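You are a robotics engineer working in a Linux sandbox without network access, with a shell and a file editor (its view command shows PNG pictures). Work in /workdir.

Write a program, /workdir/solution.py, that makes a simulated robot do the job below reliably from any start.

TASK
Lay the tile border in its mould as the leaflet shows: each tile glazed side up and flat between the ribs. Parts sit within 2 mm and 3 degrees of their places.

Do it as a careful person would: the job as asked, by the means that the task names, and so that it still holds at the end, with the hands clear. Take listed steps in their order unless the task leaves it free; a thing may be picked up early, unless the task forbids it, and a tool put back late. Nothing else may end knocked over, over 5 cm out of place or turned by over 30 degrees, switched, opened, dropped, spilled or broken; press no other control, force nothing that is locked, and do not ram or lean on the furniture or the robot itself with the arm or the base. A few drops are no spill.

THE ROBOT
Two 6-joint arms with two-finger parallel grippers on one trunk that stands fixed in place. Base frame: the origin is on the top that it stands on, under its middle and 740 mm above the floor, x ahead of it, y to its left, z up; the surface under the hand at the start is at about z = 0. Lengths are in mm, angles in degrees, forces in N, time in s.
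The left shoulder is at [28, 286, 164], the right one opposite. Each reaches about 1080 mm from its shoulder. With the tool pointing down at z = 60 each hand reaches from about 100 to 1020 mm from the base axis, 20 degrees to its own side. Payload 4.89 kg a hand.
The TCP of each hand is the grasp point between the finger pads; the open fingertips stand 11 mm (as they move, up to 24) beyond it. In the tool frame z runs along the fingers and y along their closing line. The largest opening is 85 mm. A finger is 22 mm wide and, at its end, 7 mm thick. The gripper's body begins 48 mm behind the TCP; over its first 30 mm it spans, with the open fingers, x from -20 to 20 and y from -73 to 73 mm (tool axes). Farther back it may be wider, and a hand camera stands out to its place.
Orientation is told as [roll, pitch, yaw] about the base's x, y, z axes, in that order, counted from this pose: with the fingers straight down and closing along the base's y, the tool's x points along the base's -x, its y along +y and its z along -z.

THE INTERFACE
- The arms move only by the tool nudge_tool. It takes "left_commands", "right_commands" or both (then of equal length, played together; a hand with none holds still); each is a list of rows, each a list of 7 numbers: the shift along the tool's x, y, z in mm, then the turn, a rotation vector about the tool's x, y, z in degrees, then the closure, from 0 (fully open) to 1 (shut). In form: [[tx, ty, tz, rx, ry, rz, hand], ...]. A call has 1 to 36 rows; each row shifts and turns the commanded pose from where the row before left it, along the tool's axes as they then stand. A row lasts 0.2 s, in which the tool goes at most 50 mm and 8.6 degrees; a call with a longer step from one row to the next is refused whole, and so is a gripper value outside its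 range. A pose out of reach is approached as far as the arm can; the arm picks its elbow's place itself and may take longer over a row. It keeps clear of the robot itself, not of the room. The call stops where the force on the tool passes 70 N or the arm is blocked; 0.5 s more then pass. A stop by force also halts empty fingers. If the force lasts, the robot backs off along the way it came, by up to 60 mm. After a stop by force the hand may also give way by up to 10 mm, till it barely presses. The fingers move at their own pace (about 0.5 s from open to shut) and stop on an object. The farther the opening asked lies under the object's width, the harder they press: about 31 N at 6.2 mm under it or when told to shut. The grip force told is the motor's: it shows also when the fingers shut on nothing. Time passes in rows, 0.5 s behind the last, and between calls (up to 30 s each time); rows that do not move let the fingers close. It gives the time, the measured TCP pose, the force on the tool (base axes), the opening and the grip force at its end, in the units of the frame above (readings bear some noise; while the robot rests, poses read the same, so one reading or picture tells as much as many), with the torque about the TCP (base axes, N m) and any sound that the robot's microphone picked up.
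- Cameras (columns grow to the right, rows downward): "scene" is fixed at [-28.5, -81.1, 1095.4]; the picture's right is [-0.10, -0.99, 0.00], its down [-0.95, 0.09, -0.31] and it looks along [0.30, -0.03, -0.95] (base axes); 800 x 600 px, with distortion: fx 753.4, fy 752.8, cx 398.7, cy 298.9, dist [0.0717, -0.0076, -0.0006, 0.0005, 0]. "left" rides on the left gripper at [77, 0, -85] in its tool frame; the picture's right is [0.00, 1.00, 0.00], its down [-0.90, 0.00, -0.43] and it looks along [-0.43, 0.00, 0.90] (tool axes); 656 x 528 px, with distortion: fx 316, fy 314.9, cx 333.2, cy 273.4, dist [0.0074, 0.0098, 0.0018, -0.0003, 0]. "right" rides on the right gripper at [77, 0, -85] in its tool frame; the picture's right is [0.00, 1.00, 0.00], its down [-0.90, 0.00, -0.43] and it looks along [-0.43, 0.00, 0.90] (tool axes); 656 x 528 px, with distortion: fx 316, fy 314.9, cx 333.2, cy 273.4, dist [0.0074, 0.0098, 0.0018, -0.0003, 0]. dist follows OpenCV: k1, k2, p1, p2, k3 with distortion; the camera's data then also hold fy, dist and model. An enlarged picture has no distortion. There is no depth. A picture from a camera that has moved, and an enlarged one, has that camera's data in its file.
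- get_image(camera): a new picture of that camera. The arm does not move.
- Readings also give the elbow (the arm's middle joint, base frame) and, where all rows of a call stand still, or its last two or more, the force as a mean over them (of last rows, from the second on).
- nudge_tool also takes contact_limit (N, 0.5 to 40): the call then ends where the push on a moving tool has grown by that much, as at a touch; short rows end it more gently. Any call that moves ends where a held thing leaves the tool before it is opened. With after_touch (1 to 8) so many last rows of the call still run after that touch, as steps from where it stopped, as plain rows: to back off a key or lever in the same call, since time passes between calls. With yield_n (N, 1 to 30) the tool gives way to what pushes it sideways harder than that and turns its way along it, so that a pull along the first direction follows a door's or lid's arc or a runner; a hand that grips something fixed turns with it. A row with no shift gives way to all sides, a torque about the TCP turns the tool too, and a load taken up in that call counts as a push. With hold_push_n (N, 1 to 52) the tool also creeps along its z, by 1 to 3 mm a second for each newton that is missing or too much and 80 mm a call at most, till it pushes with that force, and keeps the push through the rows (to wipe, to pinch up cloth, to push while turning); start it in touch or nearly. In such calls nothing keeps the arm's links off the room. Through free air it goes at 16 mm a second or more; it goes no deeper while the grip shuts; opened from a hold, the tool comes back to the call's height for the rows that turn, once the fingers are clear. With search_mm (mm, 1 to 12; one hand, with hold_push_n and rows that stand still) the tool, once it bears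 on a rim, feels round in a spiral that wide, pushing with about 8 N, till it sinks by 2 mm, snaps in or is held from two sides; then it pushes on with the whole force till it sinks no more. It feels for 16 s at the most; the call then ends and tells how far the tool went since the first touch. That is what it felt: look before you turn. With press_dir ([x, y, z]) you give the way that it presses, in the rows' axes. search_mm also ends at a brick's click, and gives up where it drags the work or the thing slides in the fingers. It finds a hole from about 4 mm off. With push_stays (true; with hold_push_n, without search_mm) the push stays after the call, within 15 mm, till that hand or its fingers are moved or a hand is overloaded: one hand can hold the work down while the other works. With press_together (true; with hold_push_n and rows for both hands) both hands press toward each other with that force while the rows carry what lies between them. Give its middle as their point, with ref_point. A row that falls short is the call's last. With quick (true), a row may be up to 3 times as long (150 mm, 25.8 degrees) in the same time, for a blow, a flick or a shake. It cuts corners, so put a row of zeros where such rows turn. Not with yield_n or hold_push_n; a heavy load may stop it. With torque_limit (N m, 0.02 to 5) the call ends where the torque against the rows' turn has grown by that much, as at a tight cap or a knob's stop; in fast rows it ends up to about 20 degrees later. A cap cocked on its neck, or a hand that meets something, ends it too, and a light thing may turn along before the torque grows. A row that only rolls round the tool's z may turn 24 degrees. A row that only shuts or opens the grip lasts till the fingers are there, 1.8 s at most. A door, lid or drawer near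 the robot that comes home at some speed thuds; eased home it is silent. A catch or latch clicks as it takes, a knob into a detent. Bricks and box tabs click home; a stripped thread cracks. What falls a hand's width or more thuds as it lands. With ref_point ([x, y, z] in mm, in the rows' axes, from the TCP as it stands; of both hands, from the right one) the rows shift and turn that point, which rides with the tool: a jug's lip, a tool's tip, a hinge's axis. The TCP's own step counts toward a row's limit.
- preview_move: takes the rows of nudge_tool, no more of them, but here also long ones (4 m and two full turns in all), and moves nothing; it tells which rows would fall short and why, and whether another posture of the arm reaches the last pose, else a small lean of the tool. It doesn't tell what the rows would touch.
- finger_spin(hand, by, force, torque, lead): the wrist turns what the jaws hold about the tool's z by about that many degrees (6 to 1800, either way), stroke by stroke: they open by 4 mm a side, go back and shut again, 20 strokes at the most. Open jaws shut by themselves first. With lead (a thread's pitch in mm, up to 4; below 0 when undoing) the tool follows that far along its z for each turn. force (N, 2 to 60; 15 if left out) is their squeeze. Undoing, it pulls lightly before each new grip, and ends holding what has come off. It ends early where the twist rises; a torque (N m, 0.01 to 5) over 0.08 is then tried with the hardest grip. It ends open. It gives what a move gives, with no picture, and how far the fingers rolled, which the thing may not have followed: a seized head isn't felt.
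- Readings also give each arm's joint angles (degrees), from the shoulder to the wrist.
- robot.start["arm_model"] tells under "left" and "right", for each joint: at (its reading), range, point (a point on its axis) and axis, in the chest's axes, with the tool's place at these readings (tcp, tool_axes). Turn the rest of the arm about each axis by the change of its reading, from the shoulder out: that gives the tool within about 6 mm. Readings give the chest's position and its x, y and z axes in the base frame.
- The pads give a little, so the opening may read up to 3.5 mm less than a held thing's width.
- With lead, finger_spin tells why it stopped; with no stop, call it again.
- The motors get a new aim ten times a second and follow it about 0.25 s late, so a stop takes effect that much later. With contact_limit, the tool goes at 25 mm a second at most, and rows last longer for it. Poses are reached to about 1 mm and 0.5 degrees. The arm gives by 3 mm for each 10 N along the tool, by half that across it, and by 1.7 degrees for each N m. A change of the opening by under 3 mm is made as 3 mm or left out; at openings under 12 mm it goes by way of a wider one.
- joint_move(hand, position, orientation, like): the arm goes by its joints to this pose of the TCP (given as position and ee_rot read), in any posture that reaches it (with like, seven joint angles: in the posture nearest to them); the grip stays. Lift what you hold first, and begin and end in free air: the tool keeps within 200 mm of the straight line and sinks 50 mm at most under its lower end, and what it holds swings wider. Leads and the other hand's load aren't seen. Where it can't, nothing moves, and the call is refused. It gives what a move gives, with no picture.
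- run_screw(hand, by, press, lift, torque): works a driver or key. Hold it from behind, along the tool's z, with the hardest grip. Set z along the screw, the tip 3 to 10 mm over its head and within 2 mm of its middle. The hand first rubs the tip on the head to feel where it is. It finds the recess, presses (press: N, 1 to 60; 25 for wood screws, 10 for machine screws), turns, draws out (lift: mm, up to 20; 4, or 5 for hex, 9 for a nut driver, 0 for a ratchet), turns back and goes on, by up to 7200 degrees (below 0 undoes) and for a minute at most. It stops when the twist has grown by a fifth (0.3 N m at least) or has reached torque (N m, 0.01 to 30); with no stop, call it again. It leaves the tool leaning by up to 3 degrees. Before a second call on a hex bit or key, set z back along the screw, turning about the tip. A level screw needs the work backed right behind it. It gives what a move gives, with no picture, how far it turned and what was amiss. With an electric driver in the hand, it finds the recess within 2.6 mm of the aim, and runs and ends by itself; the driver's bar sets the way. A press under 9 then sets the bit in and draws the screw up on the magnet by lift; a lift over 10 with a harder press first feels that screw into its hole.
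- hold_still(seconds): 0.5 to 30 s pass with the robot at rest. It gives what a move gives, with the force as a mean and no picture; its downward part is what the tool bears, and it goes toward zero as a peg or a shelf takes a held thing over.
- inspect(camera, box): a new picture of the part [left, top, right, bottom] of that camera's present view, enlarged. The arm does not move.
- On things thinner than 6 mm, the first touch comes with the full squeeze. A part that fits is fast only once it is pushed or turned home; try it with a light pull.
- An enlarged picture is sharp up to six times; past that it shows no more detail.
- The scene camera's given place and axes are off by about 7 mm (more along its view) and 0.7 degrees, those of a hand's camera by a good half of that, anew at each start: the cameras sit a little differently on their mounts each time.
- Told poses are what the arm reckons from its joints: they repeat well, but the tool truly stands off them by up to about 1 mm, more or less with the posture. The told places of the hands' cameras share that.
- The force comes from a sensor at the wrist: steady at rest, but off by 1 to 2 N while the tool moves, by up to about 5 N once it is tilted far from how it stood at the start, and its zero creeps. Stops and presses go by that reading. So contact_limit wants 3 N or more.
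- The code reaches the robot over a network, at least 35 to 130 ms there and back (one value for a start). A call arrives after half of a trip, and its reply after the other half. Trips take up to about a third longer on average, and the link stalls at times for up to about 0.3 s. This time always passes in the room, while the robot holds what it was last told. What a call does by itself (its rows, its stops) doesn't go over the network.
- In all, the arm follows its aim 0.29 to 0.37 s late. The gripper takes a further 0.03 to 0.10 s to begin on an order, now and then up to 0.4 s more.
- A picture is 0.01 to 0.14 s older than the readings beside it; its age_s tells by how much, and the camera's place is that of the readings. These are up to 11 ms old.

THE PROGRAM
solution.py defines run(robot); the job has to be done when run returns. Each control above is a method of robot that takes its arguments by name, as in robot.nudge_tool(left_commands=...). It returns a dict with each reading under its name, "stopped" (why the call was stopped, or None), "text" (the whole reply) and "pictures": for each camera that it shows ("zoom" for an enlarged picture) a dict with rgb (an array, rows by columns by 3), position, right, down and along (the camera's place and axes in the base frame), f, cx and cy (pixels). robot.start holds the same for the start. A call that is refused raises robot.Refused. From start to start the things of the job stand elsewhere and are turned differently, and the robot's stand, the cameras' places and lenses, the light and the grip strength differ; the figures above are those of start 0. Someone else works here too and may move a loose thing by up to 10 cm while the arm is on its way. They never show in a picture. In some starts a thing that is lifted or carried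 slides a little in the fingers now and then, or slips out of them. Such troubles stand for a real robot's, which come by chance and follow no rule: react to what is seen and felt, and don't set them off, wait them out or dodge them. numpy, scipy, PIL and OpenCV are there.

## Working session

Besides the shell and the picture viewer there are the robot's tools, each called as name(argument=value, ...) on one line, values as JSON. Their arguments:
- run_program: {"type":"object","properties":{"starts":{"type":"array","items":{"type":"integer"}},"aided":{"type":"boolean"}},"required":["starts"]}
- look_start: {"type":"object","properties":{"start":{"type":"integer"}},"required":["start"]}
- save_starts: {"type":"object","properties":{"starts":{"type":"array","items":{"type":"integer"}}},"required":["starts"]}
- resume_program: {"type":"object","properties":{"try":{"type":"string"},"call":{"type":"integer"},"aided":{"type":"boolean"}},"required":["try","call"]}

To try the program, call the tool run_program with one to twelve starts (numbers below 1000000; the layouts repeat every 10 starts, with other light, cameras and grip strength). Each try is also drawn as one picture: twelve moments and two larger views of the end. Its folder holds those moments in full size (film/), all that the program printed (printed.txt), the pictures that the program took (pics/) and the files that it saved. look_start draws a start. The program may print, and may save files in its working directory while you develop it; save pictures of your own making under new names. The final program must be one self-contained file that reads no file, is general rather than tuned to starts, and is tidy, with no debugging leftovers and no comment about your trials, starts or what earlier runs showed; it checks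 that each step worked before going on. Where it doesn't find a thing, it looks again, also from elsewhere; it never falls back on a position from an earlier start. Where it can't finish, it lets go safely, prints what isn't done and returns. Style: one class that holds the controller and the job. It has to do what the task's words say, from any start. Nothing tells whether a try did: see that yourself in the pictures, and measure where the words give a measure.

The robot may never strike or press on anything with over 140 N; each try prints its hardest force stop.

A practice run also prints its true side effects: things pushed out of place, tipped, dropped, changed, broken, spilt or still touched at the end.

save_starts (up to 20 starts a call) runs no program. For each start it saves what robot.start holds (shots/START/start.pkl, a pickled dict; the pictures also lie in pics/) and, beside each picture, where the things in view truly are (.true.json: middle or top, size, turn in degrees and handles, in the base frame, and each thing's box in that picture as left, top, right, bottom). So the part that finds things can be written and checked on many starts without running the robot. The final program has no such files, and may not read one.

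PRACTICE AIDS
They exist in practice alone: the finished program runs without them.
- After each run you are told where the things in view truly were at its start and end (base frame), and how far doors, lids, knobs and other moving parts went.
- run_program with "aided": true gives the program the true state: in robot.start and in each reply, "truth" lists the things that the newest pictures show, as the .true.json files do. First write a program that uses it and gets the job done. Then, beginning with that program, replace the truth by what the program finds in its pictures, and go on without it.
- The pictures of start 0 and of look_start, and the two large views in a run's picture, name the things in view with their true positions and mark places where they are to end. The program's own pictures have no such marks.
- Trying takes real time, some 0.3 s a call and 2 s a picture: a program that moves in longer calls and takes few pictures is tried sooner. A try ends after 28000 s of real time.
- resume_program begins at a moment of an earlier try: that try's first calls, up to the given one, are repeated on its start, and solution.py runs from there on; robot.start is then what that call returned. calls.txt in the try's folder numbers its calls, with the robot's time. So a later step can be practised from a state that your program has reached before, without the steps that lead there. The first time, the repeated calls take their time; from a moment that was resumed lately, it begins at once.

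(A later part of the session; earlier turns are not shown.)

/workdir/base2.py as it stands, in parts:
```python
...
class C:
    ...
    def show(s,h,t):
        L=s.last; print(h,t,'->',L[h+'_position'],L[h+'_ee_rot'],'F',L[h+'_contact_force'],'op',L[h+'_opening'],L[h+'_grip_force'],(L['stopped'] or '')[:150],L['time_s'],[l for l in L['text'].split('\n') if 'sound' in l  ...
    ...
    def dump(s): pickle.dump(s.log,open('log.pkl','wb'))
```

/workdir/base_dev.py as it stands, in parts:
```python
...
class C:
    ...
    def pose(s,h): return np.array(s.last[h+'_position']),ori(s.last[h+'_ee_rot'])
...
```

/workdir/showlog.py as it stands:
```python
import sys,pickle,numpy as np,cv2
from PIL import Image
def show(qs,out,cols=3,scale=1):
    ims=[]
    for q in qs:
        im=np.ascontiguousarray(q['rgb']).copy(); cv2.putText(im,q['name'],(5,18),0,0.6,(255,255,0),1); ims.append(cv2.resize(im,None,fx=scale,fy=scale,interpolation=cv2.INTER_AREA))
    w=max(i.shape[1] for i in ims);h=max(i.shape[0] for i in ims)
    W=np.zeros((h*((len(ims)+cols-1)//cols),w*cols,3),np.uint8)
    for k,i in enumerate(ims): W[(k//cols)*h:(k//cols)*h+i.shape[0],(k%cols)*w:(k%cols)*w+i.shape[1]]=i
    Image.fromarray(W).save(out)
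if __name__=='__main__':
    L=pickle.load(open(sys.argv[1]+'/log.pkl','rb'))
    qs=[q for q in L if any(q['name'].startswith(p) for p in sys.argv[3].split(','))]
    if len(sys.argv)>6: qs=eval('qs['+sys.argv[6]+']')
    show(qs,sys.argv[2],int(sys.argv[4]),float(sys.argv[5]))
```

View /workdir/my/a.png

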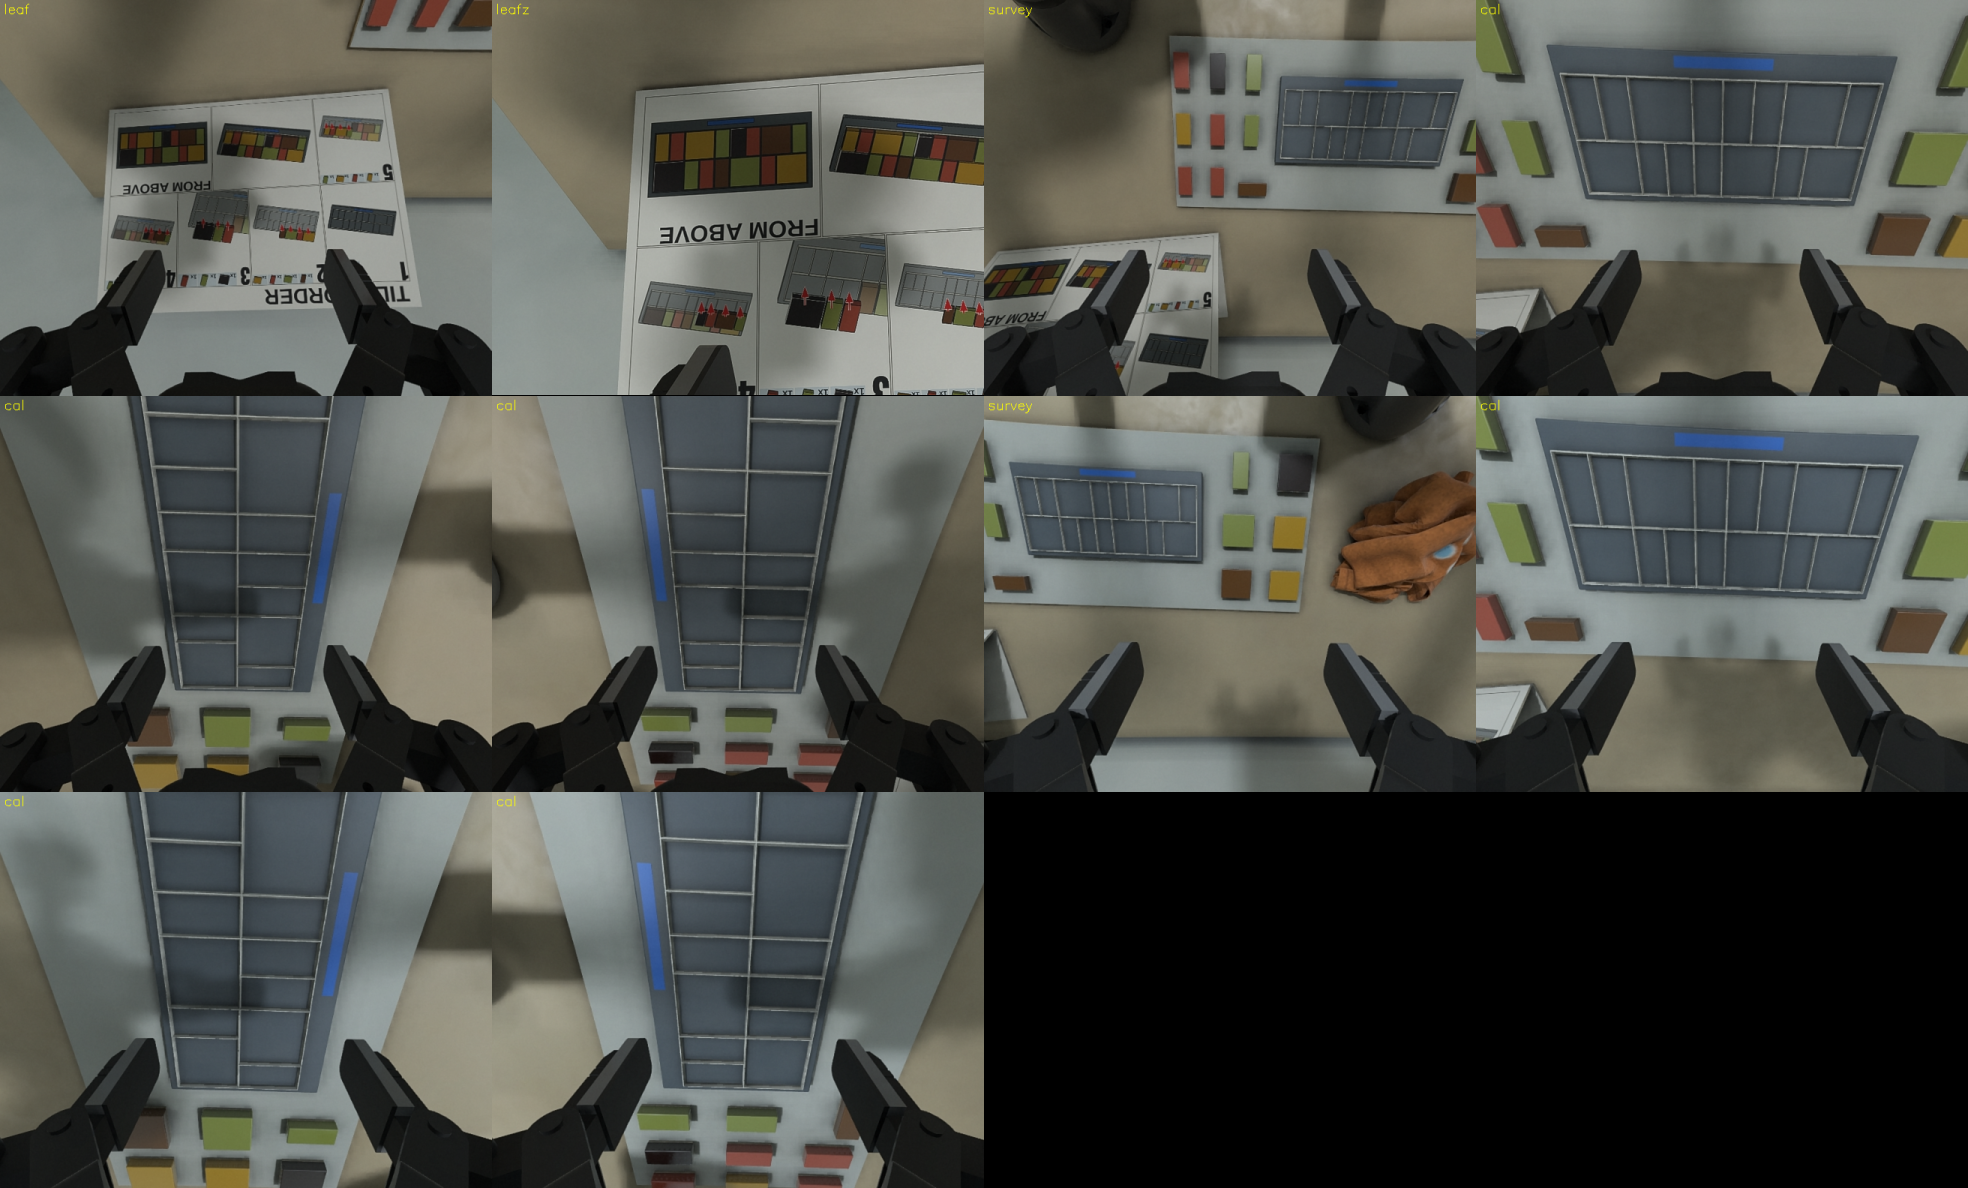

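```bash
cd /workdir && grep -h -E "held|SLID|LOST" runs/006_start7/printed.txt runs/006_start2/printed.txt runs/006_start5/printed.txt | cut -c1-150 | grep -v "^left\|^right" ; python3 - <<'E'
import pickle,showlog
qs=[]
for s,names in ((2,['square black','narrow green']),(3,['narrow black','square brown']),(9,['narrow red','square yellow']),(5,['narrow black','narrow brown'])):
    L=pickle.load(open(f'runs/006_start{s}/log.pkl','rb'))
    for n in names:
        for k in ('pre','hover','after'):
            qs.append([q for q in L if q['name'].startswith(k+' '+n)][-1])
print(qs[0]['rgb'].shape,qs[0]['f'])
showlog.show(qs,'my/a.png',6,320/qs[0]['rgb'].shape[1])
E
```

```text
held [  0.1   0.1 -19. ] -180.0 0 exp z -19.2
held [  0.4   0.8 -19.6] -180.0 0 exp z -19.2
held [  0.4   0.4 -19.7] -181.0 0 exp z -19.2
held [  0.3  -0.8 -20.1] -180.0 0 exp z -19.2
held [  0.5   0.9 -21.5] -180.0 1 exp z -19.2
held [ -0.6   0.  -19.4] -180.0 1 exp z -19.2
held [  0.2   0.1 -21. ] 0.0 0 exp z -19.2
held [  0.   -0.6 -23.1] -181.0 0 exp z -22.2
held [ -0.3  -0.2 -22.8] 90.0 0 exp z -22.2
held [  0.1   0.5 -22. ] -180.0 0 exp z -22.2
held [ -0.1   0.2 -21.6] -180.0 0 exp z -22.2
held [  0.2   0.1 -22.3] -181.0 1 exp z -22.2
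LOST
held [  0.4  -0.6 -22.2] -180.0 0 exp z -22.2
held [  0.6   1.2 -23.6] -180.0 0 exp z -22.2
held [ -0.8  -0.5 -19.1] -180.0 0 exp z -19.2
LOST
held [  0.   -0.2 -18.8] -180.0 0 exp z -19.2
held [ -0.3   0.2 -19.6] -180.0 1 exp z -19.2
held [ -0.3   0.  -18.9] 0.0 0 exp z -19.2
held [  0.4  -0.7 -22. ] -180.0 1 exp z -19.2
held [ -0.6   0.8 -19.3] -180.0 0 exp z -19.2
held [ -0.4   0.7 -19.1] -180.0 0 exp z -19.2
held [ -0.4   0.  -22.2] -180.0 0 exp z -22.2
held [ -0.4   0.2 -22.7] 0.0 0 exp z -22.2
held [  0.1   1.7 -22. ] -181.0 0 exp z -22.2
SLID
held [  0.1   0.5 -23.2] -179.0 0 exp z -22.2
held [ -0.1   1.  -23. ] -180.0 0 exp z -22.2
held [ -0.2   0.1 -22.3] -180.0 0 exp z -22.2
held [  0.1  -0.6 -22.5] -180.0 0 exp z -22.2
held [ -0.4   0.  -23.2] -180.0 0 exp z -22.2
held [  0.   -0.1 -20.3] 0.0 0 exp z -19.2
held [ -0.7  -0.4 -19.2] -180.0 0 exp z -19.2
held [  0.2   0.  -20.1] -180.0 1 exp z -19.2
held [  0.    0.4 -19.4] -180.0 0 exp z -19.2
held [ -0.5   0.9 -20.5] -180.0 0 exp z -19.2
held [ -0.5  -0.4 -19.2] -180.0 0 exp z -19.2
held [ -0.2   0.4 -19.7] -180.0 0 exp z -19.2
held [  0.2   0.3 -22.3] -180.0 0 exp z -22.2
LOST
held [ -0.3  -0.1 -22.3] -180.0 0 exp z -22.2
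held [ -0.2  -0.4 -22.4] -180.0 0 exp z -22.2
LOST
held [ -0.8  -0.7 -22.8] -181.0 0 exp z -22.2
held [ -0.3  -0.1 -21.6] -180.0 0 exp z -22.2
held [  0.5   0.9 -21.9] -180.0 0 exp z -22.2
held [  0.    0.6 -22.9] -180.0 0 exp z -22.2
held [ -0.2   0.3 -22.2] -180.0 0 exp z -22.2
(527, 656, 3) 630.0
```

View /workdir/my/a.png

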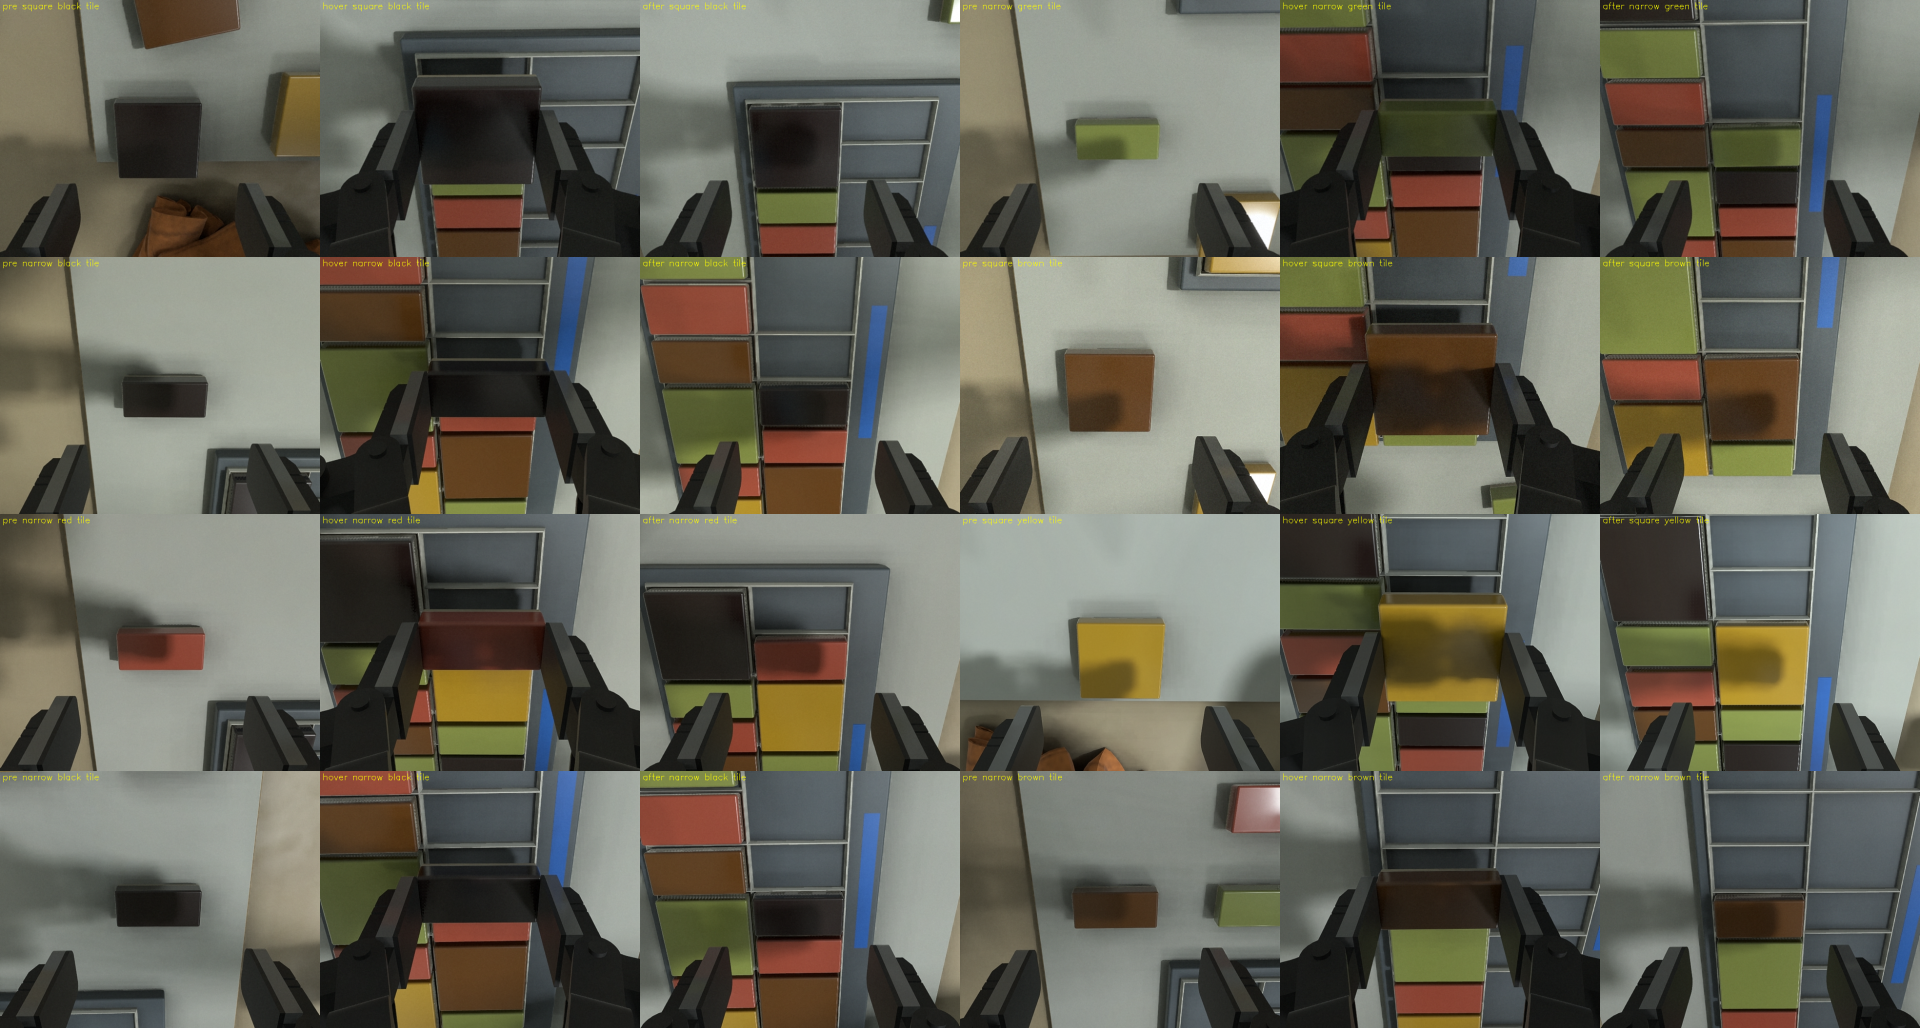

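```bash
cd /workdir && mkdir -p dev && cat > dev/v0.py <<'E'
import itertools
from types import SimpleNamespace as Record

import cv2
import numpy as np
from scipy.optimize import least_squares
from scipy.spatial.transform import Rotation

DOWN = np.diag([-1.0, 1.0, -1.0])
CORNERS = np.array(list(itertools.product((-1.0, 1.0), repeat=3)))
PITCH, UNITS, ROW = 26.0, 10, 52.0
RIB_HEIGHT, RIB_FOOT, RIB_CREST = 4.0, 1.05, 0.25
STRIP_V = -62.0

def turn(roll=0.0, pitch=0.0, yaw=0.0):
    return Rotation.from_euler('xyz', [roll, pitch, yaw], degrees=True).as_matrix()

def tip_reach(opening):
    return float(np.interp(opening, [25, 42.5, 49, 59, 68.5, 85], [23.9, 22.2, 21.2, 19.3, 16.8, 11.0]))

def make_view(picture, pose, opening, mount):
    rgb, f = picture['rgb'], picture['f']
    if picture.get('dist') is not None:
        lens = np.array([[f, 0, picture['cx']], [0, picture.get('fy', f), picture['cy']], [0, 0, 1]])
        pinhole = lens.copy()
        pinhole[1, 1] = f
        rgb = cv2.undistort(np.ascontiguousarray(rgb), lens, np.array(picture['dist'], float), None, pinhole)
    axes = Rotation.from_matrix(np.stack([picture['right'], picture['down'], picture['along']], 1)).as_matrix()
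    view = Record(rgb=rgb.astype(np.float32), f=f, middle=np.array([picture['cx'], picture['cy']]),
                  told=(np.array(picture['position'], float), axes), pose=pose, opening=opening)
    set_mount(view, mount)
    return view

def set_mount(view, mount):
    position, axes = view.told
    view.eye = position + axes @ mount[:3]
    view.axes = axes @ Rotation.from_rotvec(mount[3:], degrees=True).as_matrix()

def project(view, points):
    local = (points - view.eye) @ view.axes
    return local[..., :2] / np.maximum(local[..., 2:], 5.0) * view.f + view.middle

def rays(view, pixels):
    flat = (pixels - view.middle) / view.f
    return np.concatenate([flat, np.ones_like(flat[..., :1])], -1) @ view.axes.T

def onto_level(view, pixels, z):
    ray = rays(view, pixels)
    return view.eye + ray * (z - view.eye[2]) / np.minimum(ray[..., 2:], -0.05)

def sample(image, pixels):
    flat = pixels.reshape(-1, pixels.shape[-2], 2).astype(np.float32)
    parts = [cv2.remap(image, flat[i:i + 30000], None, cv2.INTER_LINEAR) for i in range(0, len(flat), 30000)]
    return np.concatenate(parts).reshape(pixels.shape[:-1] + image.shape[2:])

def cover(view, solids, grow=0):
    mask = np.zeros(view.rgb.shape[:2], np.uint8)
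    for points in solids:
        outline = cv2.convexHull(np.round(project(view, points).clip(-4000, 4000)).astype(np.int32))
        cv2.fillConvexPoly(mask, outline, 1)
    return cv2.dilate(mask, np.ones((2 * grow + 1,) * 2, np.uint8)) > 0

def gripper_solids(opening):
    tip, inner = tip_reach(opening), opening / 2
    def slab(x, y0, y1, z):
        return [[sx * x, y, z] for sx in (-1, 1) for y in (y0, y1)]
    pad = np.array(slab(11, inner, inner + 7, tip) + slab(11, inner, inner + 9, tip - 38))
    link = np.array(slab(9, inner + 2, inner + 14, tip - 16) + slab(16, inner, inner + 30, tip - 38) + slab(21, 12, 73, -50))
    body = np.array(slab(24, -73, 73, -48) + slab(38, -73, 73, -70))
    return [part * [1, side, 1] for part in (pad, link) for side in (-1, 1)] + [body]

def in_base(pose, points):
    return pose[:3] + points @ (turn(*pose[3:]) @ DOWN).T

def open_sight(view, margin):
    solids = [in_base(view.pose, part) for part in gripper_solids(view.opening)]
    return ~cover(view, solids, int(margin * view.f / 100)) & (view.rgb.max(2) > 0)

# ---- mould
def on_mould(mould, uvz):
    return mould[:3] + np.asarray(uvz, float) @ turn(yaw=mould[3]).T

def rib_spots(cuts):
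    spots = [[(k - UNITS / 2) * PITCH, row * v, 1, 0] for row, k in cuts for v in (8, 17, 26, 35, 44)]
    spots += [[(k + part - UNITS / 2) * PITCH, v, 0, 1] for v in (-ROW, 0, ROW) for k in range(UNITS) for part in (0.3, 0.7)]
    spots = np.array(spots, float)
    pad = np.zeros((len(spots), 1))
    return np.hstack([spots[:, :2], pad]), np.hstack([spots[:, 2:], pad])

def rib_outline(view, mould, spots, across):
    """Where the ribs show: middle, half width, and the picture's directions across and along them."""
    up = np.array([0, 0, RIB_HEIGHT])
    points = [spots, spots + across[:, [1, 0, 2]]]
    points += [spots + side * (across * w) + z for side in (-1, 1) for w, z in ((RIB_FOOT, 0), (RIB_CREST, up))]
    pixels = project(view, on_mould(mould, np.stack(points)))
    along = pixels[1] - pixels[0]
    scale = np.linalg.norm(along, axis=1, keepdims=True)
    normal = along[:, ::-1] * [1, -1] / scale
    offsets = ((pixels[2:] - pixels[0]) * normal).sum(-1)
    low, high = offsets.min(0)[:, None], offsets.max(0)[:, None]
    return pixels[0] + normal * (low + high) / 2, (high - low) / 2, normal, along

def measure_ribs(view, mould, spots, across, reach, sight):
    middle, half, normal, along = rib_outline(view, mould, spots, across)
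    scale = np.linalg.norm(along, axis=1, keepdims=True)
    steps = np.linspace(-reach, reach, 41) * scale
    grey = cv2.GaussianBlur(np.log(view.rgb.mean(2) + 10), (0, 0), 0.7)
    gap = np.maximum(0.8, 0.3 * scale)
    def level(offset):
        line = middle[:, None] + normal[:, None] * (steps + offset)[..., None]
        return np.mean([sample(grey, line + k * along[:, None]) for k in (-3, -1.5, 0, 1.5, 3)], 0)
    rise, fall = level(-half + gap) - level(-half - gap), level(half - gap) - level(half + gap)
    ridge = np.minimum(rise, fall) + 0.25 * (rise + fall)
    best = ridge.argmax(1)
    rows = np.arange(len(best))
    seen = sample(sight.astype(np.float32), middle[:, None])[:, 0] > 0.99
    good = seen & (np.minimum(rise, fall)[rows, best] > 0.06)
    return Record(pixels=middle + normal * steps[rows, best, None], weights=normal / scale, seen=seen, good=good, strength=ridge[rows,best])

def rib_errors(view, mould, spots, across, found):
    return ((rib_outline(view, mould, spots, across)[0] - found.pixels) * found.weights).sum(1)

def fit_mould(view, mould, cuts, sight, reaches, slack=(1, 1, 1, 1)):
    spots, across = rib_spots(cuts)
    start = mould
    for reach in reaches:
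        found = measure_ribs(view, mould, spots, across, reach, sight)
        def errors(m):
            return np.r_[rib_errors(view, m, spots, across, found)[found.good], (m - start) / slack * 0.05]
        mould = least_squares(errors, mould, loss='cauchy', f_scale=reach / 6).x
    close = found.good & (abs(rib_errors(view, mould, spots, across, found)) < 0.8)
    return mould, close.sum() / max(found.seen.sum(), 20), found

ALL_CUTS = [(row, k) for row in (1, -1) for k in range(UNITS + 1)]

def find_mould(view, floor, cuts, sight):
    red, green, blue = view.rgb.transpose(2, 0, 1)
    vivid = (blue - red > 0.42 * blue + 4) & (blue > 1.2 * green) & sight
    count, labels = cv2.connectedComponents(vivid.astype(np.uint8))
    best = None, 0.0, None
    for label in range(1, count):
        pixels = np.argwhere(labels == label)[:, ::-1].astype(float)
        if len(pixels) < 40:
            continue
        points = onto_level(view, pixels, floor)[:, :2].astype(np.float32)
        centre, size, angle = cv2.minAreaRect(points)
        if not (50 < max(size) < 95 and 4 < min(size) < 18):
            continue
        spread, axes = np.linalg.eigh(np.cov(points.T))
        view.dbg=(centre,size)
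        for way in (axes[:, 1], -axes[:, 1]):
            guess = np.r_[centre + STRIP_V * np.array([way[1], -way[0]]), floor, np.degrees(np.arctan2(way[1], way[0]))]
            fit = fit_mould(view, guess, cuts, sight, (9, 6, 3, 1.5), (4, 4, 4, 1))
            if fit[1] > best[1]:
                best = fit
    return best

def calibrate(views, moulds, cuts, sights, floor):
    spots, across = rib_spots(cuts)
    guess = np.r_[np.zeros(6), np.mean(moulds, 0)[:2], moulds[0][3]]
    for reach in (1.5, 1.5, 1.0):
        founds = [measure_ribs(v, m, spots, across, reach, s) for v, m, s in zip(views, moulds, sights)]
        def errors(x):
            parts = [x[:6] * 0.01]
            for view, found in zip(views, founds):
                set_mount(view, x[:6])
                parts.append(rib_errors(view, np.insert(x[6:], 2, floor), spots, across, found)[found.good])
            return np.concatenate(parts)
        guess = least_squares(errors, guess, loss='soft_l1', f_scale=0.2).x
        residual = np.median(abs(errors(guess)))
        moulds = [np.insert(guess[6:], 2, floor)] * len(views)
    return guess[:6], moulds[0], residual
E
cat > dev/t_cal.py <<'E'
import sys,pickle,time; sys.path.insert(0,'dev')
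from v0 import *
np.set_printoptions(precision=2,suppress=True,linewidth=160)
CUTS=[(1,k) for k in (0,2,3,5,6,7,8,10)]+[(-1,k) for k in (0,1,3,4,5,6,8,9,10)]
def mk(q,mount=np.zeros(6)): return make_view(q,np.r_[q['tcp'],q['rot']],q['opening'],mount)
RUNS=['005_start0','005_start10']+[f'006_start{s}' for s in (1,2,3,5,7,9)]
if __name__=='__main__':
  cal={}
  for r in RUNS:
    L=pickle.load(open(f'runs/{r}/log.pkl','rb'))
    M=[t for q in L for t in q['truth'] or [] if 'mould' in t['name']][0]
    print(r,M['centre'],M['yaw'])
    for h in ('right','left'):
        Q=[q for q in L if q['hand']==h and q['name'] in('survey','cal')]
        V=[mk(q) for q in Q]; S=[open_sight(v,8) for v in V]; t=time.time()
        F=[find_mould(v,19,ALL_CUTS,s) for v,s in zip(V,S)]
        print('   ',[(f[0].round(1).tolist(),round(float(f[1]),2)) if f[0] is not None else None for f in F])
        k=[i for i in range(1,len(V)) if F[i][1]>0.4]
        mount,m,res=calibrate([V[i] for i in k],[F[i][0] for i in k],CUTS,[S[i] for i in k],19)
        print(h,mount,m,round(res,3),round(time.time()-t,1))
        print('      per view',[(fit_mould(mk(q,mount),m,CUTS,s,(3,1.5,1))[0]-m).round(2).tolist() for q,s in zip(Q,S)])
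        cal[r,h]=mount,m
  pickle.dump(cal,open('my/cal.pkl','wb'))
E
python3 dev/t_cal.py
```

```text
005_start0 [243.0, 14.0, 16.0] -91.0
    [None, ([251.7, 20.8, 13.0, -90.8], 0.85), ([244.1, 19.2, 12.1, -90.7], 0.82), ([252.9, 12.5, 12.3, -90.8], 0.84)]
right [-5.11 -2.32 -7.51 -0.6   0.55 -1.6 ] [248.52  16.    19.   -89.09] 0.149 0.5
      per view [[0.01, 0.17, -0.12, 0.19], [0.13, -0.01, 0.08, -0.0], [-0.08, -0.05, -0.13, -0.06], [-0.11, 0.11, 0.09, 0.03]]
    [([252.2, 18.1, 12.9, -90.8], 0.87), ([252.4, 18.3, 12.2, -90.8], 0.85), ([246.0, 17.7, 12.1, -90.9], 0.82), ([253.3, 12.6, 11.8, -90.8], 0.86)]
left [-4.65  0.19 -7.48 -0.11  0.18  0.52] [249.71  15.08  19.   -91.25] 0.147 0.6
      per view [[-1.45, -0.5, -1.13, -0.1], [0.14, -0.03, 0.12, 0.01], [-0.12, -0.09, -0.01, -0.04], [-0.09, 0.05, -0.1, 0.01]]
005_start10 [243.0, 14.0, 16.0] -91.0
    [None, ([246.8, 9.4, 24.0, -91.1], 0.85), ([253.8, 12.9, 24.2, -91.2], 0.83), ([243.4, 16.7, 24.4, -91.2], 0.85)]
right [ 5.78 -0.82  5.42 -0.09 -0.33  0.67] [248.64  14.67  19.   -91.9 ] 0.145 0.5
      per view [[0.03, 0.65, -1.13, 0.08], [0.07, -0.05, -0.22, 0.01], [-0.08, -0.04, 0.08, -0.07], [-0.02, 0.14, 0.27, -0.02]]
    [([252.9, 14.1, 17.6, -90.8], 0.86), ([253.1, 14.2, 17.0, -90.8], 0.85), ([249.4, 19.2, 17.0, -90.9], 0.85), ([248.4, 11.2, 16.8, -90.8], 0.86)]
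left [ 0.05 -2.97 -3.64 -0.07  0.    0.68] [249.    15.18  19.   -91.48] 0.142 0.6
      per view [[-2.34, -0.38, -0.76, -0.01], [0.12, 0.0, 0.04, 0.03], [-0.09, -0.03, 0.01, -0.08], [-0.05, 0.05, -0.05, 0.03]]
006_start1 [244.0, 13.0, 16.0] -92.0
    [([250.9, 9.2, 12.3, -91.6], 0.83), ([254.0, 9.3, 15.3, -91.6], 0.85), ([253.1, 18.0, 14.8, -91.7], 0.85), ([246.2, 9.2, 15.4, -91.6], 0.84)]
right [ 6.68 -2.57 -5.25 -0.2  -2.2   5.25] [249.57  13.    19.   -97.31] 0.153 0.6
      per view [[0.2, 2.32, -7.56, 0.24], [0.08, -0.03, -0.04, 0.01], [-0.04, -0.04, -0.39, -0.01], [-0.07, 0.18, 0.35, 0.04]]
    [([244.9, 12.1, 29.9, -92.1], 0.84), ([244.8, 12.6, 28.6, -92.1], 0.85), ([250.4, 7.0, 28.1, -92.1], 0.82), ([250.4, 18.5, 28.5, -92.1], 0.87)]
left [ 0.22  1.18 11.03  0.02 -0.38  1.06] [250.43  12.59  19.   -93.24] 0.109 0.6
      per view [[0.44, -0.69, 0.82, 0.0], [0.06, -0.0, 0.08, 0.01], [0.06, 0.02, -0.49, -0.04], [-0.02, 0.04, 0.01, -0.0]]
006_start2 [255.0, 26.0, 16.0] -89.0
    [([259.2, 15.4, 13.9, -88.8], 0.69), ([259.1, 16.0, 19.1, -88.9], 0.84), ([271.0, 25.9, 18.4, -89.0], 0.8), ([249.8, 29.0, 18.3, -89.0], 0.78)]
right [10.65  1.1   0.15 -0.28 -0.72  2.91] [260.5   27.2   19.   -91.89] 0.165 0.6
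      per view [[0.01, 0.15, -4.78, 0.19], [0.16, -0.0, 0.15, 0.01], [-0.2, -0.07, -0.07, -0.02], [-0.12, 0.13, 0.01, -0.01]]
    [([263.0, 26.3, 15.3, -88.4], 0.82), ([263.3, 26.8, 17.6, -88.3], 0.85), ([262.2, 29.1, 17.8, -88.4], 0.85), ([260.6, 25.6, 17.3, -88.4], 0.84)]
left [ 1.26 -1.1  -2.08 -0.03 -0.13 -0.07] [261.5   27.41  19.   -88.34] 0.145 0.5
      per view [[0.17, -0.75, -1.29, -0.03], [0.08, -0.01, -0.04, 0.03], [-0.12, -0.11, 0.24, -0.09], [-0.03, -0.06, -0.25, 0.02]]
006_start3 [246.0, 20.0, 16.0] -92.0
    [([251.1, 22.6, 15.3, -92.2], 0.78), ([253.2, 22.5, 19.4, -92.2], 0.85), ([248.3, 21.7, 19.2, -92.3], 0.82), ([254.8, 18.4, 18.8, -92.2], 0.81)]
right [-4.5  -2.88 -0.8  -0.38  0.23  0.83] [251.59  20.01  19.   -92.9 ] 0.153 0.6
      per view [[2.12, 0.6, -0.68, 0.04], [0.11, -0.01, 0.09, 0.0], [-0.17, -0.04, 0.08, -0.02], [-0.07, 0.05, -0.15, 0.05]]
    [([249.7, 13.9, 23.3, -92.3], 0.85), ([250.1, 15.3, 21.0, -92.4], 0.85), ([255.6, 17.5, 20.9, -92.5], 0.83), ([248.5, 21.6, 20.6, -92.4], 0.85)]
left [ 3.69  0.89  2.44 -0.11 -0.7   2.59] [252.07  19.32  19.   -95.11] 0.146 0.5
      per view [[-3.09, -1.34, 1.59, 0.17], [0.08, -0.02, -0.07, 0.01], [-0.09, -0.1, 0.14, -0.02], [-0.08, 0.0, -0.02, 0.02]]
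006_start5 [256.0, 125.0, 16.0] -93.0
    [([256.8, 124.6, 18.2, -92.7], 0.86), ([260.0, 124.9, 18.9, -92.7], 0.85), ([262.9, 124.5, 18.6, -92.8], 0.83), ([260.8, 128.3, 18.8, -92.8], 0.85)]
right [ 2.    1.25  0.59 -0.17 -0.93  2.44] [261.94 126.14  19.   -95.39] 0.114 0.5
      per view [[0.12, 1.61, -4.33, 0.25], [0.07, 0.01, -0.02, 0.02], [-0.05, -0.01, -0.1, -0.06], [-0.09, 0.05, 0.1, 0.03]]
    [([258.3, 121.7, 28.1, -93.5], 0.83), ([258.4, 122.1, 26.8, -93.5], 0.85), ([264.5, 121.7, 26.8, -93.5], 0.76), ([259.0, 128.4, 26.7, -93.5], 0.87)]
left [ 3.2  -1.07  8.35 -0.24 -0.33  0.79] [261.79 124.93  19.   -94.38] 0.107 0.6
      per view [[-1.76, -0.6, 0.8, 0.01], [0.06, -0.02, -0.07, 0.01], [-0.1, -0.05, 0.1, -0.04], [-0.06, 0.06, 0.04, 0.02]]
006_start7 [246.0, 22.0, 16.0] -93.0
    [([254.9, 23.2, 26.1, -93.4], 0.83), ([253.6, 22.9, 27.3, -93.3], 0.85), ([249.7, 25.1, 27.5, -93.4], 0.81), ([251.4, 19.1, 27.4, -93.3], 0.79)]
right [-1.32 -6.78  6.27 -0.15  0.28 -0.51] [250.61  22.19  19.   -92.77] 0.147 0.6
      per view [[-1.76, 0.3, 0.0, -0.02], [0.03, -0.01, -0.17, 0.01], [-0.07, -0.01, 0.13, -0.04], [-0.09, 0.01, 0.08, 0.06]]
    [([246.3, 14.8, 25.1, -93.4], 0.85), ([247.5, 16.0, 22.5, -93.4], 0.85), ([256.4, 18.5, 22.0, -93.5], 0.82), ([245.8, 25.4, 22.4, -93.4], 0.86)]
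left [ 5.56  1.37  4.5  -0.18 -0.71  2.37] [251.04  21.65  19.   -95.92] 0.138 0.6
      per view [[-3.47, -1.41, 2.02, 0.14], [0.01, -0.03, -0.14, 0.0], [0.04, 0.11, -0.34, -0.08], [-0.08, 0.08, 0.31, 0.04]]
006_start9 [251.0, -21.0, 16.0] -88.0
    [([252.6, -19.2, 22.5, -87.8], 0.82), ([253.5, -19.8, 21.7, -87.7], 0.85), ([255.3, -23.3, 21.1, -87.7], 0.81), ([257.5, -18.4, 21.3, -87.8], 0.83)]
right [ 0.54 -0.45  3.18 -0.5  -0.94  1.64] [256.32 -21.05  19.   -89.63] 0.144 0.5
      per view [[0.03, 0.04, -2.7, 0.24], [0.03, -0.03, -0.1, 0.01], [-0.01, 0.04, -0.15, -0.06], [-0.05, 0.07, 0.18, 0.02]]
    [([258.9, -20.8, 21.2, -88.1], 0.85), ([260.2, -20.1, 20.3, -88.1], 0.85), ([255.0, -16.7, 20.3, -88.2], 0.84), ([257.4, -24.6, 20.3, -88.1], 0.84)]
left [ 0.15 -4.63 -0.57 -0.13 -1.07  2.88] [256.23 -20.94  19.   -91.22] 0.142 0.6
      per view [[-0.01, -0.49, 3.44, -0.11], [0.07, -0.03, -0.06, 0.01], [-0.06, -0.04, -0.07, -0.07], [-0.09, 0.07, 0.1, 0.06]]
```

```bash
cd /workdir && python3 - <<'E'
import re
s=open('dev/v0.py').read()
s=s.replace("parts = [x[:6] * 0.01]","parts = [x[:3] * 0.1, x[3:6] * 2.5]")
s=s.replace("""        def errors(x):
            parts""","""        for view, mould, found in zip(views, moulds, founds):
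            found.good &= abs(rib_errors(view, mould, spots, across, found)) < 0.7
        def errors(x):
            parts""")
s=s.replace("least_squares(errors, guess, loss='soft_l1', f_scale=0.2).x","least_squares(errors, guess).x")
open('dev/v0.py','w').write(s)
E
python3 dev/t_cal.py | grep -v "^    \[" ; cat > dev/t2.py <<'E'
import sys; sys.path.insert(0,'dev'); sys.path.insert(0,'.')
from t_cal import *
import showlog
cal=pickle.load(open('my/cal.pkl','rb'))
qs=[]
for r,names in (('005_start0',['survey','cal']),('006_start1',['pre narrow red','hover narrow red','hover square','leanheld']),('006_start3',['after square','hover square','cal'])):
    L=pickle.load(open(f'runs/{r}/log.pkl','rb'))
    for n in names:
        q=[q for q in L if q['name'].startswith(n)][0]
        v=mk(q,cal[r,q['hand']][0]); s=open_sight(v,0).astype(np.uint8)
        im=(255*(v.rgb/255)**0.6).astype(np.uint8); im[cv2.morphologyEx(s,cv2.MORPH_GRADIENT,np.ones((2,2)))>0]=(255,0,0)
        qs.append(dict(rgb=im,name=n))
        if n=='cal':
            find_mould(v,19,CUTS,s>0); c,sz=v.dbg; m=cal[r,q['hand']][1]; print((np.r_[c,19]-m[:3])@turn(yaw=m[3]),sz)
showlog.show(qs,'my/a.png',3,1)
E
python3 dev/t2.py
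```

```text
005_start0 [243.0, 14.0, 16.0] -91.0
right [-3.49 -2.19 -7.56 -0.54 -0.22 -0.31] [248.48  15.91  19.   -90.59] 0.146 0.4
      per view [[-0.34, 0.05, -0.28, 0.01], [0.13, 0.03, 0.11, 0.02], [-0.01, -0.1, -0.12, -0.05], [-0.14, 0.06, 0.04, 0.02]]
left [-4.86  0.23 -7.47 -0.11  0.31  0.25] [249.71  15.1   19.   -90.94] 0.149 0.5
      per view [[-0.33, -0.54, -1.14, -0.12], [0.15, -0.06, 0.11, -0.0], [-0.13, -0.07, -0.02, -0.05], [-0.04, 0.06, -0.08, -0.01]]
005_start10 [243.0, 14.0, 16.0] -91.0
right [ 5.1  -0.83  5.4  -0.08  0.03  0.09] [248.64  14.73  19.   -91.23] 0.151 0.4
      per view [[1.82, 0.12, -0.28, 0.02], [0.07, -0.04, -0.22, 0.01], [-0.11, -0.02, 0.06, -0.06], [0.03, 0.15, 0.24, -0.01]]
left [-0.41 -2.92 -3.64 -0.05  0.25  0.21] [248.99  15.21  19.   -90.95] 0.145 0.5
      per view [[-0.35, -0.43, -0.83, -0.02], [0.12, -0.04, 0.07, 0.03], [-0.09, -0.01, 0.01, -0.1], [-0.0, 0.05, -0.06, 0.03]]
006_start1 [244.0, 13.0, 16.0] -92.0
right [ 2.18 -3.11 -5.44 -0.22  0.36  0.26] [249.62  13.46  19.   -91.71] 0.195 0.5
      per view [[-1.09, 0.39, 0.38, -0.01], [0.08, -0.07, -0.03, 0.0], [-0.12, 0.07, -0.4, -0.01], [0.01, 0.21, 0.46, 0.05]]
left [-0.43  1.09 11.01 -0.01  0.12  0.07] [250.41  12.69  19.   -92.14] 0.108 0.5
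      per view [[-1.5, -0.32, -0.32, -0.01], [0.09, -0.03, 0.08, 0.02], [0.05, 0.03, -0.45, -0.02], [-0.02, 0.08, 0.09, 0.02]]
006_start2 [255.0, 26.0, 16.0] -89.0
right [ 8.66  0.87 -0.09 -0.2   0.59  0.34] [260.5   27.44  19.   -89.01] 0.188 0.5
      per view [[1.56, 0.39, -0.56, 0.04], [0.15, -0.05, 0.22, 0.01], [-0.23, -0.04, -0.07, -0.02], [-0.04, 0.17, 0.03, -0.05]]
left [ 1.15 -1.14 -2.09 -0.04 -0.11 -0.06] [261.49  27.42  19.   -88.34] 0.146 0.5
      per view [[0.21, -0.72, -1.45, -0.05], [0.09, 0.01, -0.04, 0.02], [-0.09, -0.11, 0.23, -0.09], [-0.02, -0.06, -0.26, 0.01]]
006_start3 [246.0, 20.0, 16.0] -92.0
right [-4.81 -2.7  -0.77 -0.34  0.47  0.27] [251.59  20.04  19.   -92.28] 0.153 0.5
      per view [[-0.28, 0.49, 0.0, 0.01], [0.11, -0.03, 0.12, -0.01], [-0.17, 0.01, 0.07, -0.04], [-0.01, 0.05, -0.17, 0.03]]
left [ 1.91  0.87  2.43 -0.08  0.48  0.31] [252.12  19.57  19.   -92.56] 0.149 0.5
      per view [[-0.99, -0.65, -1.47, 0.05], [0.12, -0.07, -0.08, 0.01], [-0.15, -0.07, 0.13, -0.04], [-0.0, 0.02, -0.08, 0.01]]
006_start5 [256.0, 125.0, 16.0] -93.0
right [ 0.26  1.32  0.58 -0.13  0.23  0.15] [261.91 126.37  19.   -92.83] 0.147 0.5
      per view [[-2.24, -0.39, 1.28, 0.02], [0.08, -0.02, -0.02, 0.02], [-0.09, 0.01, -0.14, -0.08], [-0.01, 0.05, 0.06, 0.02]]
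left [ 2.6  -1.06  8.37 -0.24  0.06  0.04] [261.79 125.01  19.   -93.53] 0.144 0.5
      per view [[-0.63, -0.18, 0.71, 0.0], [0.09, -0.01, -0.08, 0.01], [-0.11, -0.01, 0.06, -0.07], [-0.04, 0.0, -0.01, 0.01]]
006_start7 [246.0, 22.0, 16.0] -93.0
right [-0.85 -6.76  6.27 -0.14  0.02 -0.  ] [250.59  22.15  19.   -93.35] 0.145 0.5
      per view [[0.4, 0.3, -0.83, -0.0], [0.03, -0.0, -0.16, 0.01], [-0.05, -0.01, 0.13, -0.04], [-0.05, -0.02, 0.06, 0.07]]
left [ 4.04  1.27  4.42 -0.15  0.37  0.23] [251.05  21.86  19.   -93.53] 0.149 0.5
      per view [[-1.81, -0.64, -0.57, 0.03], [0.02, -0.07, -0.12, -0.0], [-0.03, 0.14, -0.36, -0.1], [0.01, 0.1, 0.28, 0.03]]
006_start9 [251.0, -21.0, 16.0] -88.0
right [-0.85 -0.31  3.21 -0.47 -0.06  0.  ] [256.31 -20.89  19.   -87.78] 0.146 0.5
      per view [[0.15, 0.59, -0.38, 0.01], [0.04, -0.03, -0.1, 0.01], [-0.04, 0.09, -0.22, -0.07], [-0.01, 0.05, 0.14, 0.01]]
left [-2.23 -4.46 -0.54 -0.08  0.3   0.2 ] [256.19 -20.69  19.   -88.21] 0.152 0.5
      per view [[-1.62, -0.54, -1.0, -0.04], [0.08, -0.07, -0.04, -0.0], [-0.08, 0.01, -0.08, -0.07], [-0.02, 0.08, 0.07, 0.02]]
[  0.26 -63.33   0.  ] (78.98529052734375, 7.807877540588379)
[  0.1  -63.44   0.  ] (79.48258209228516, 7.996232986450195)
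```

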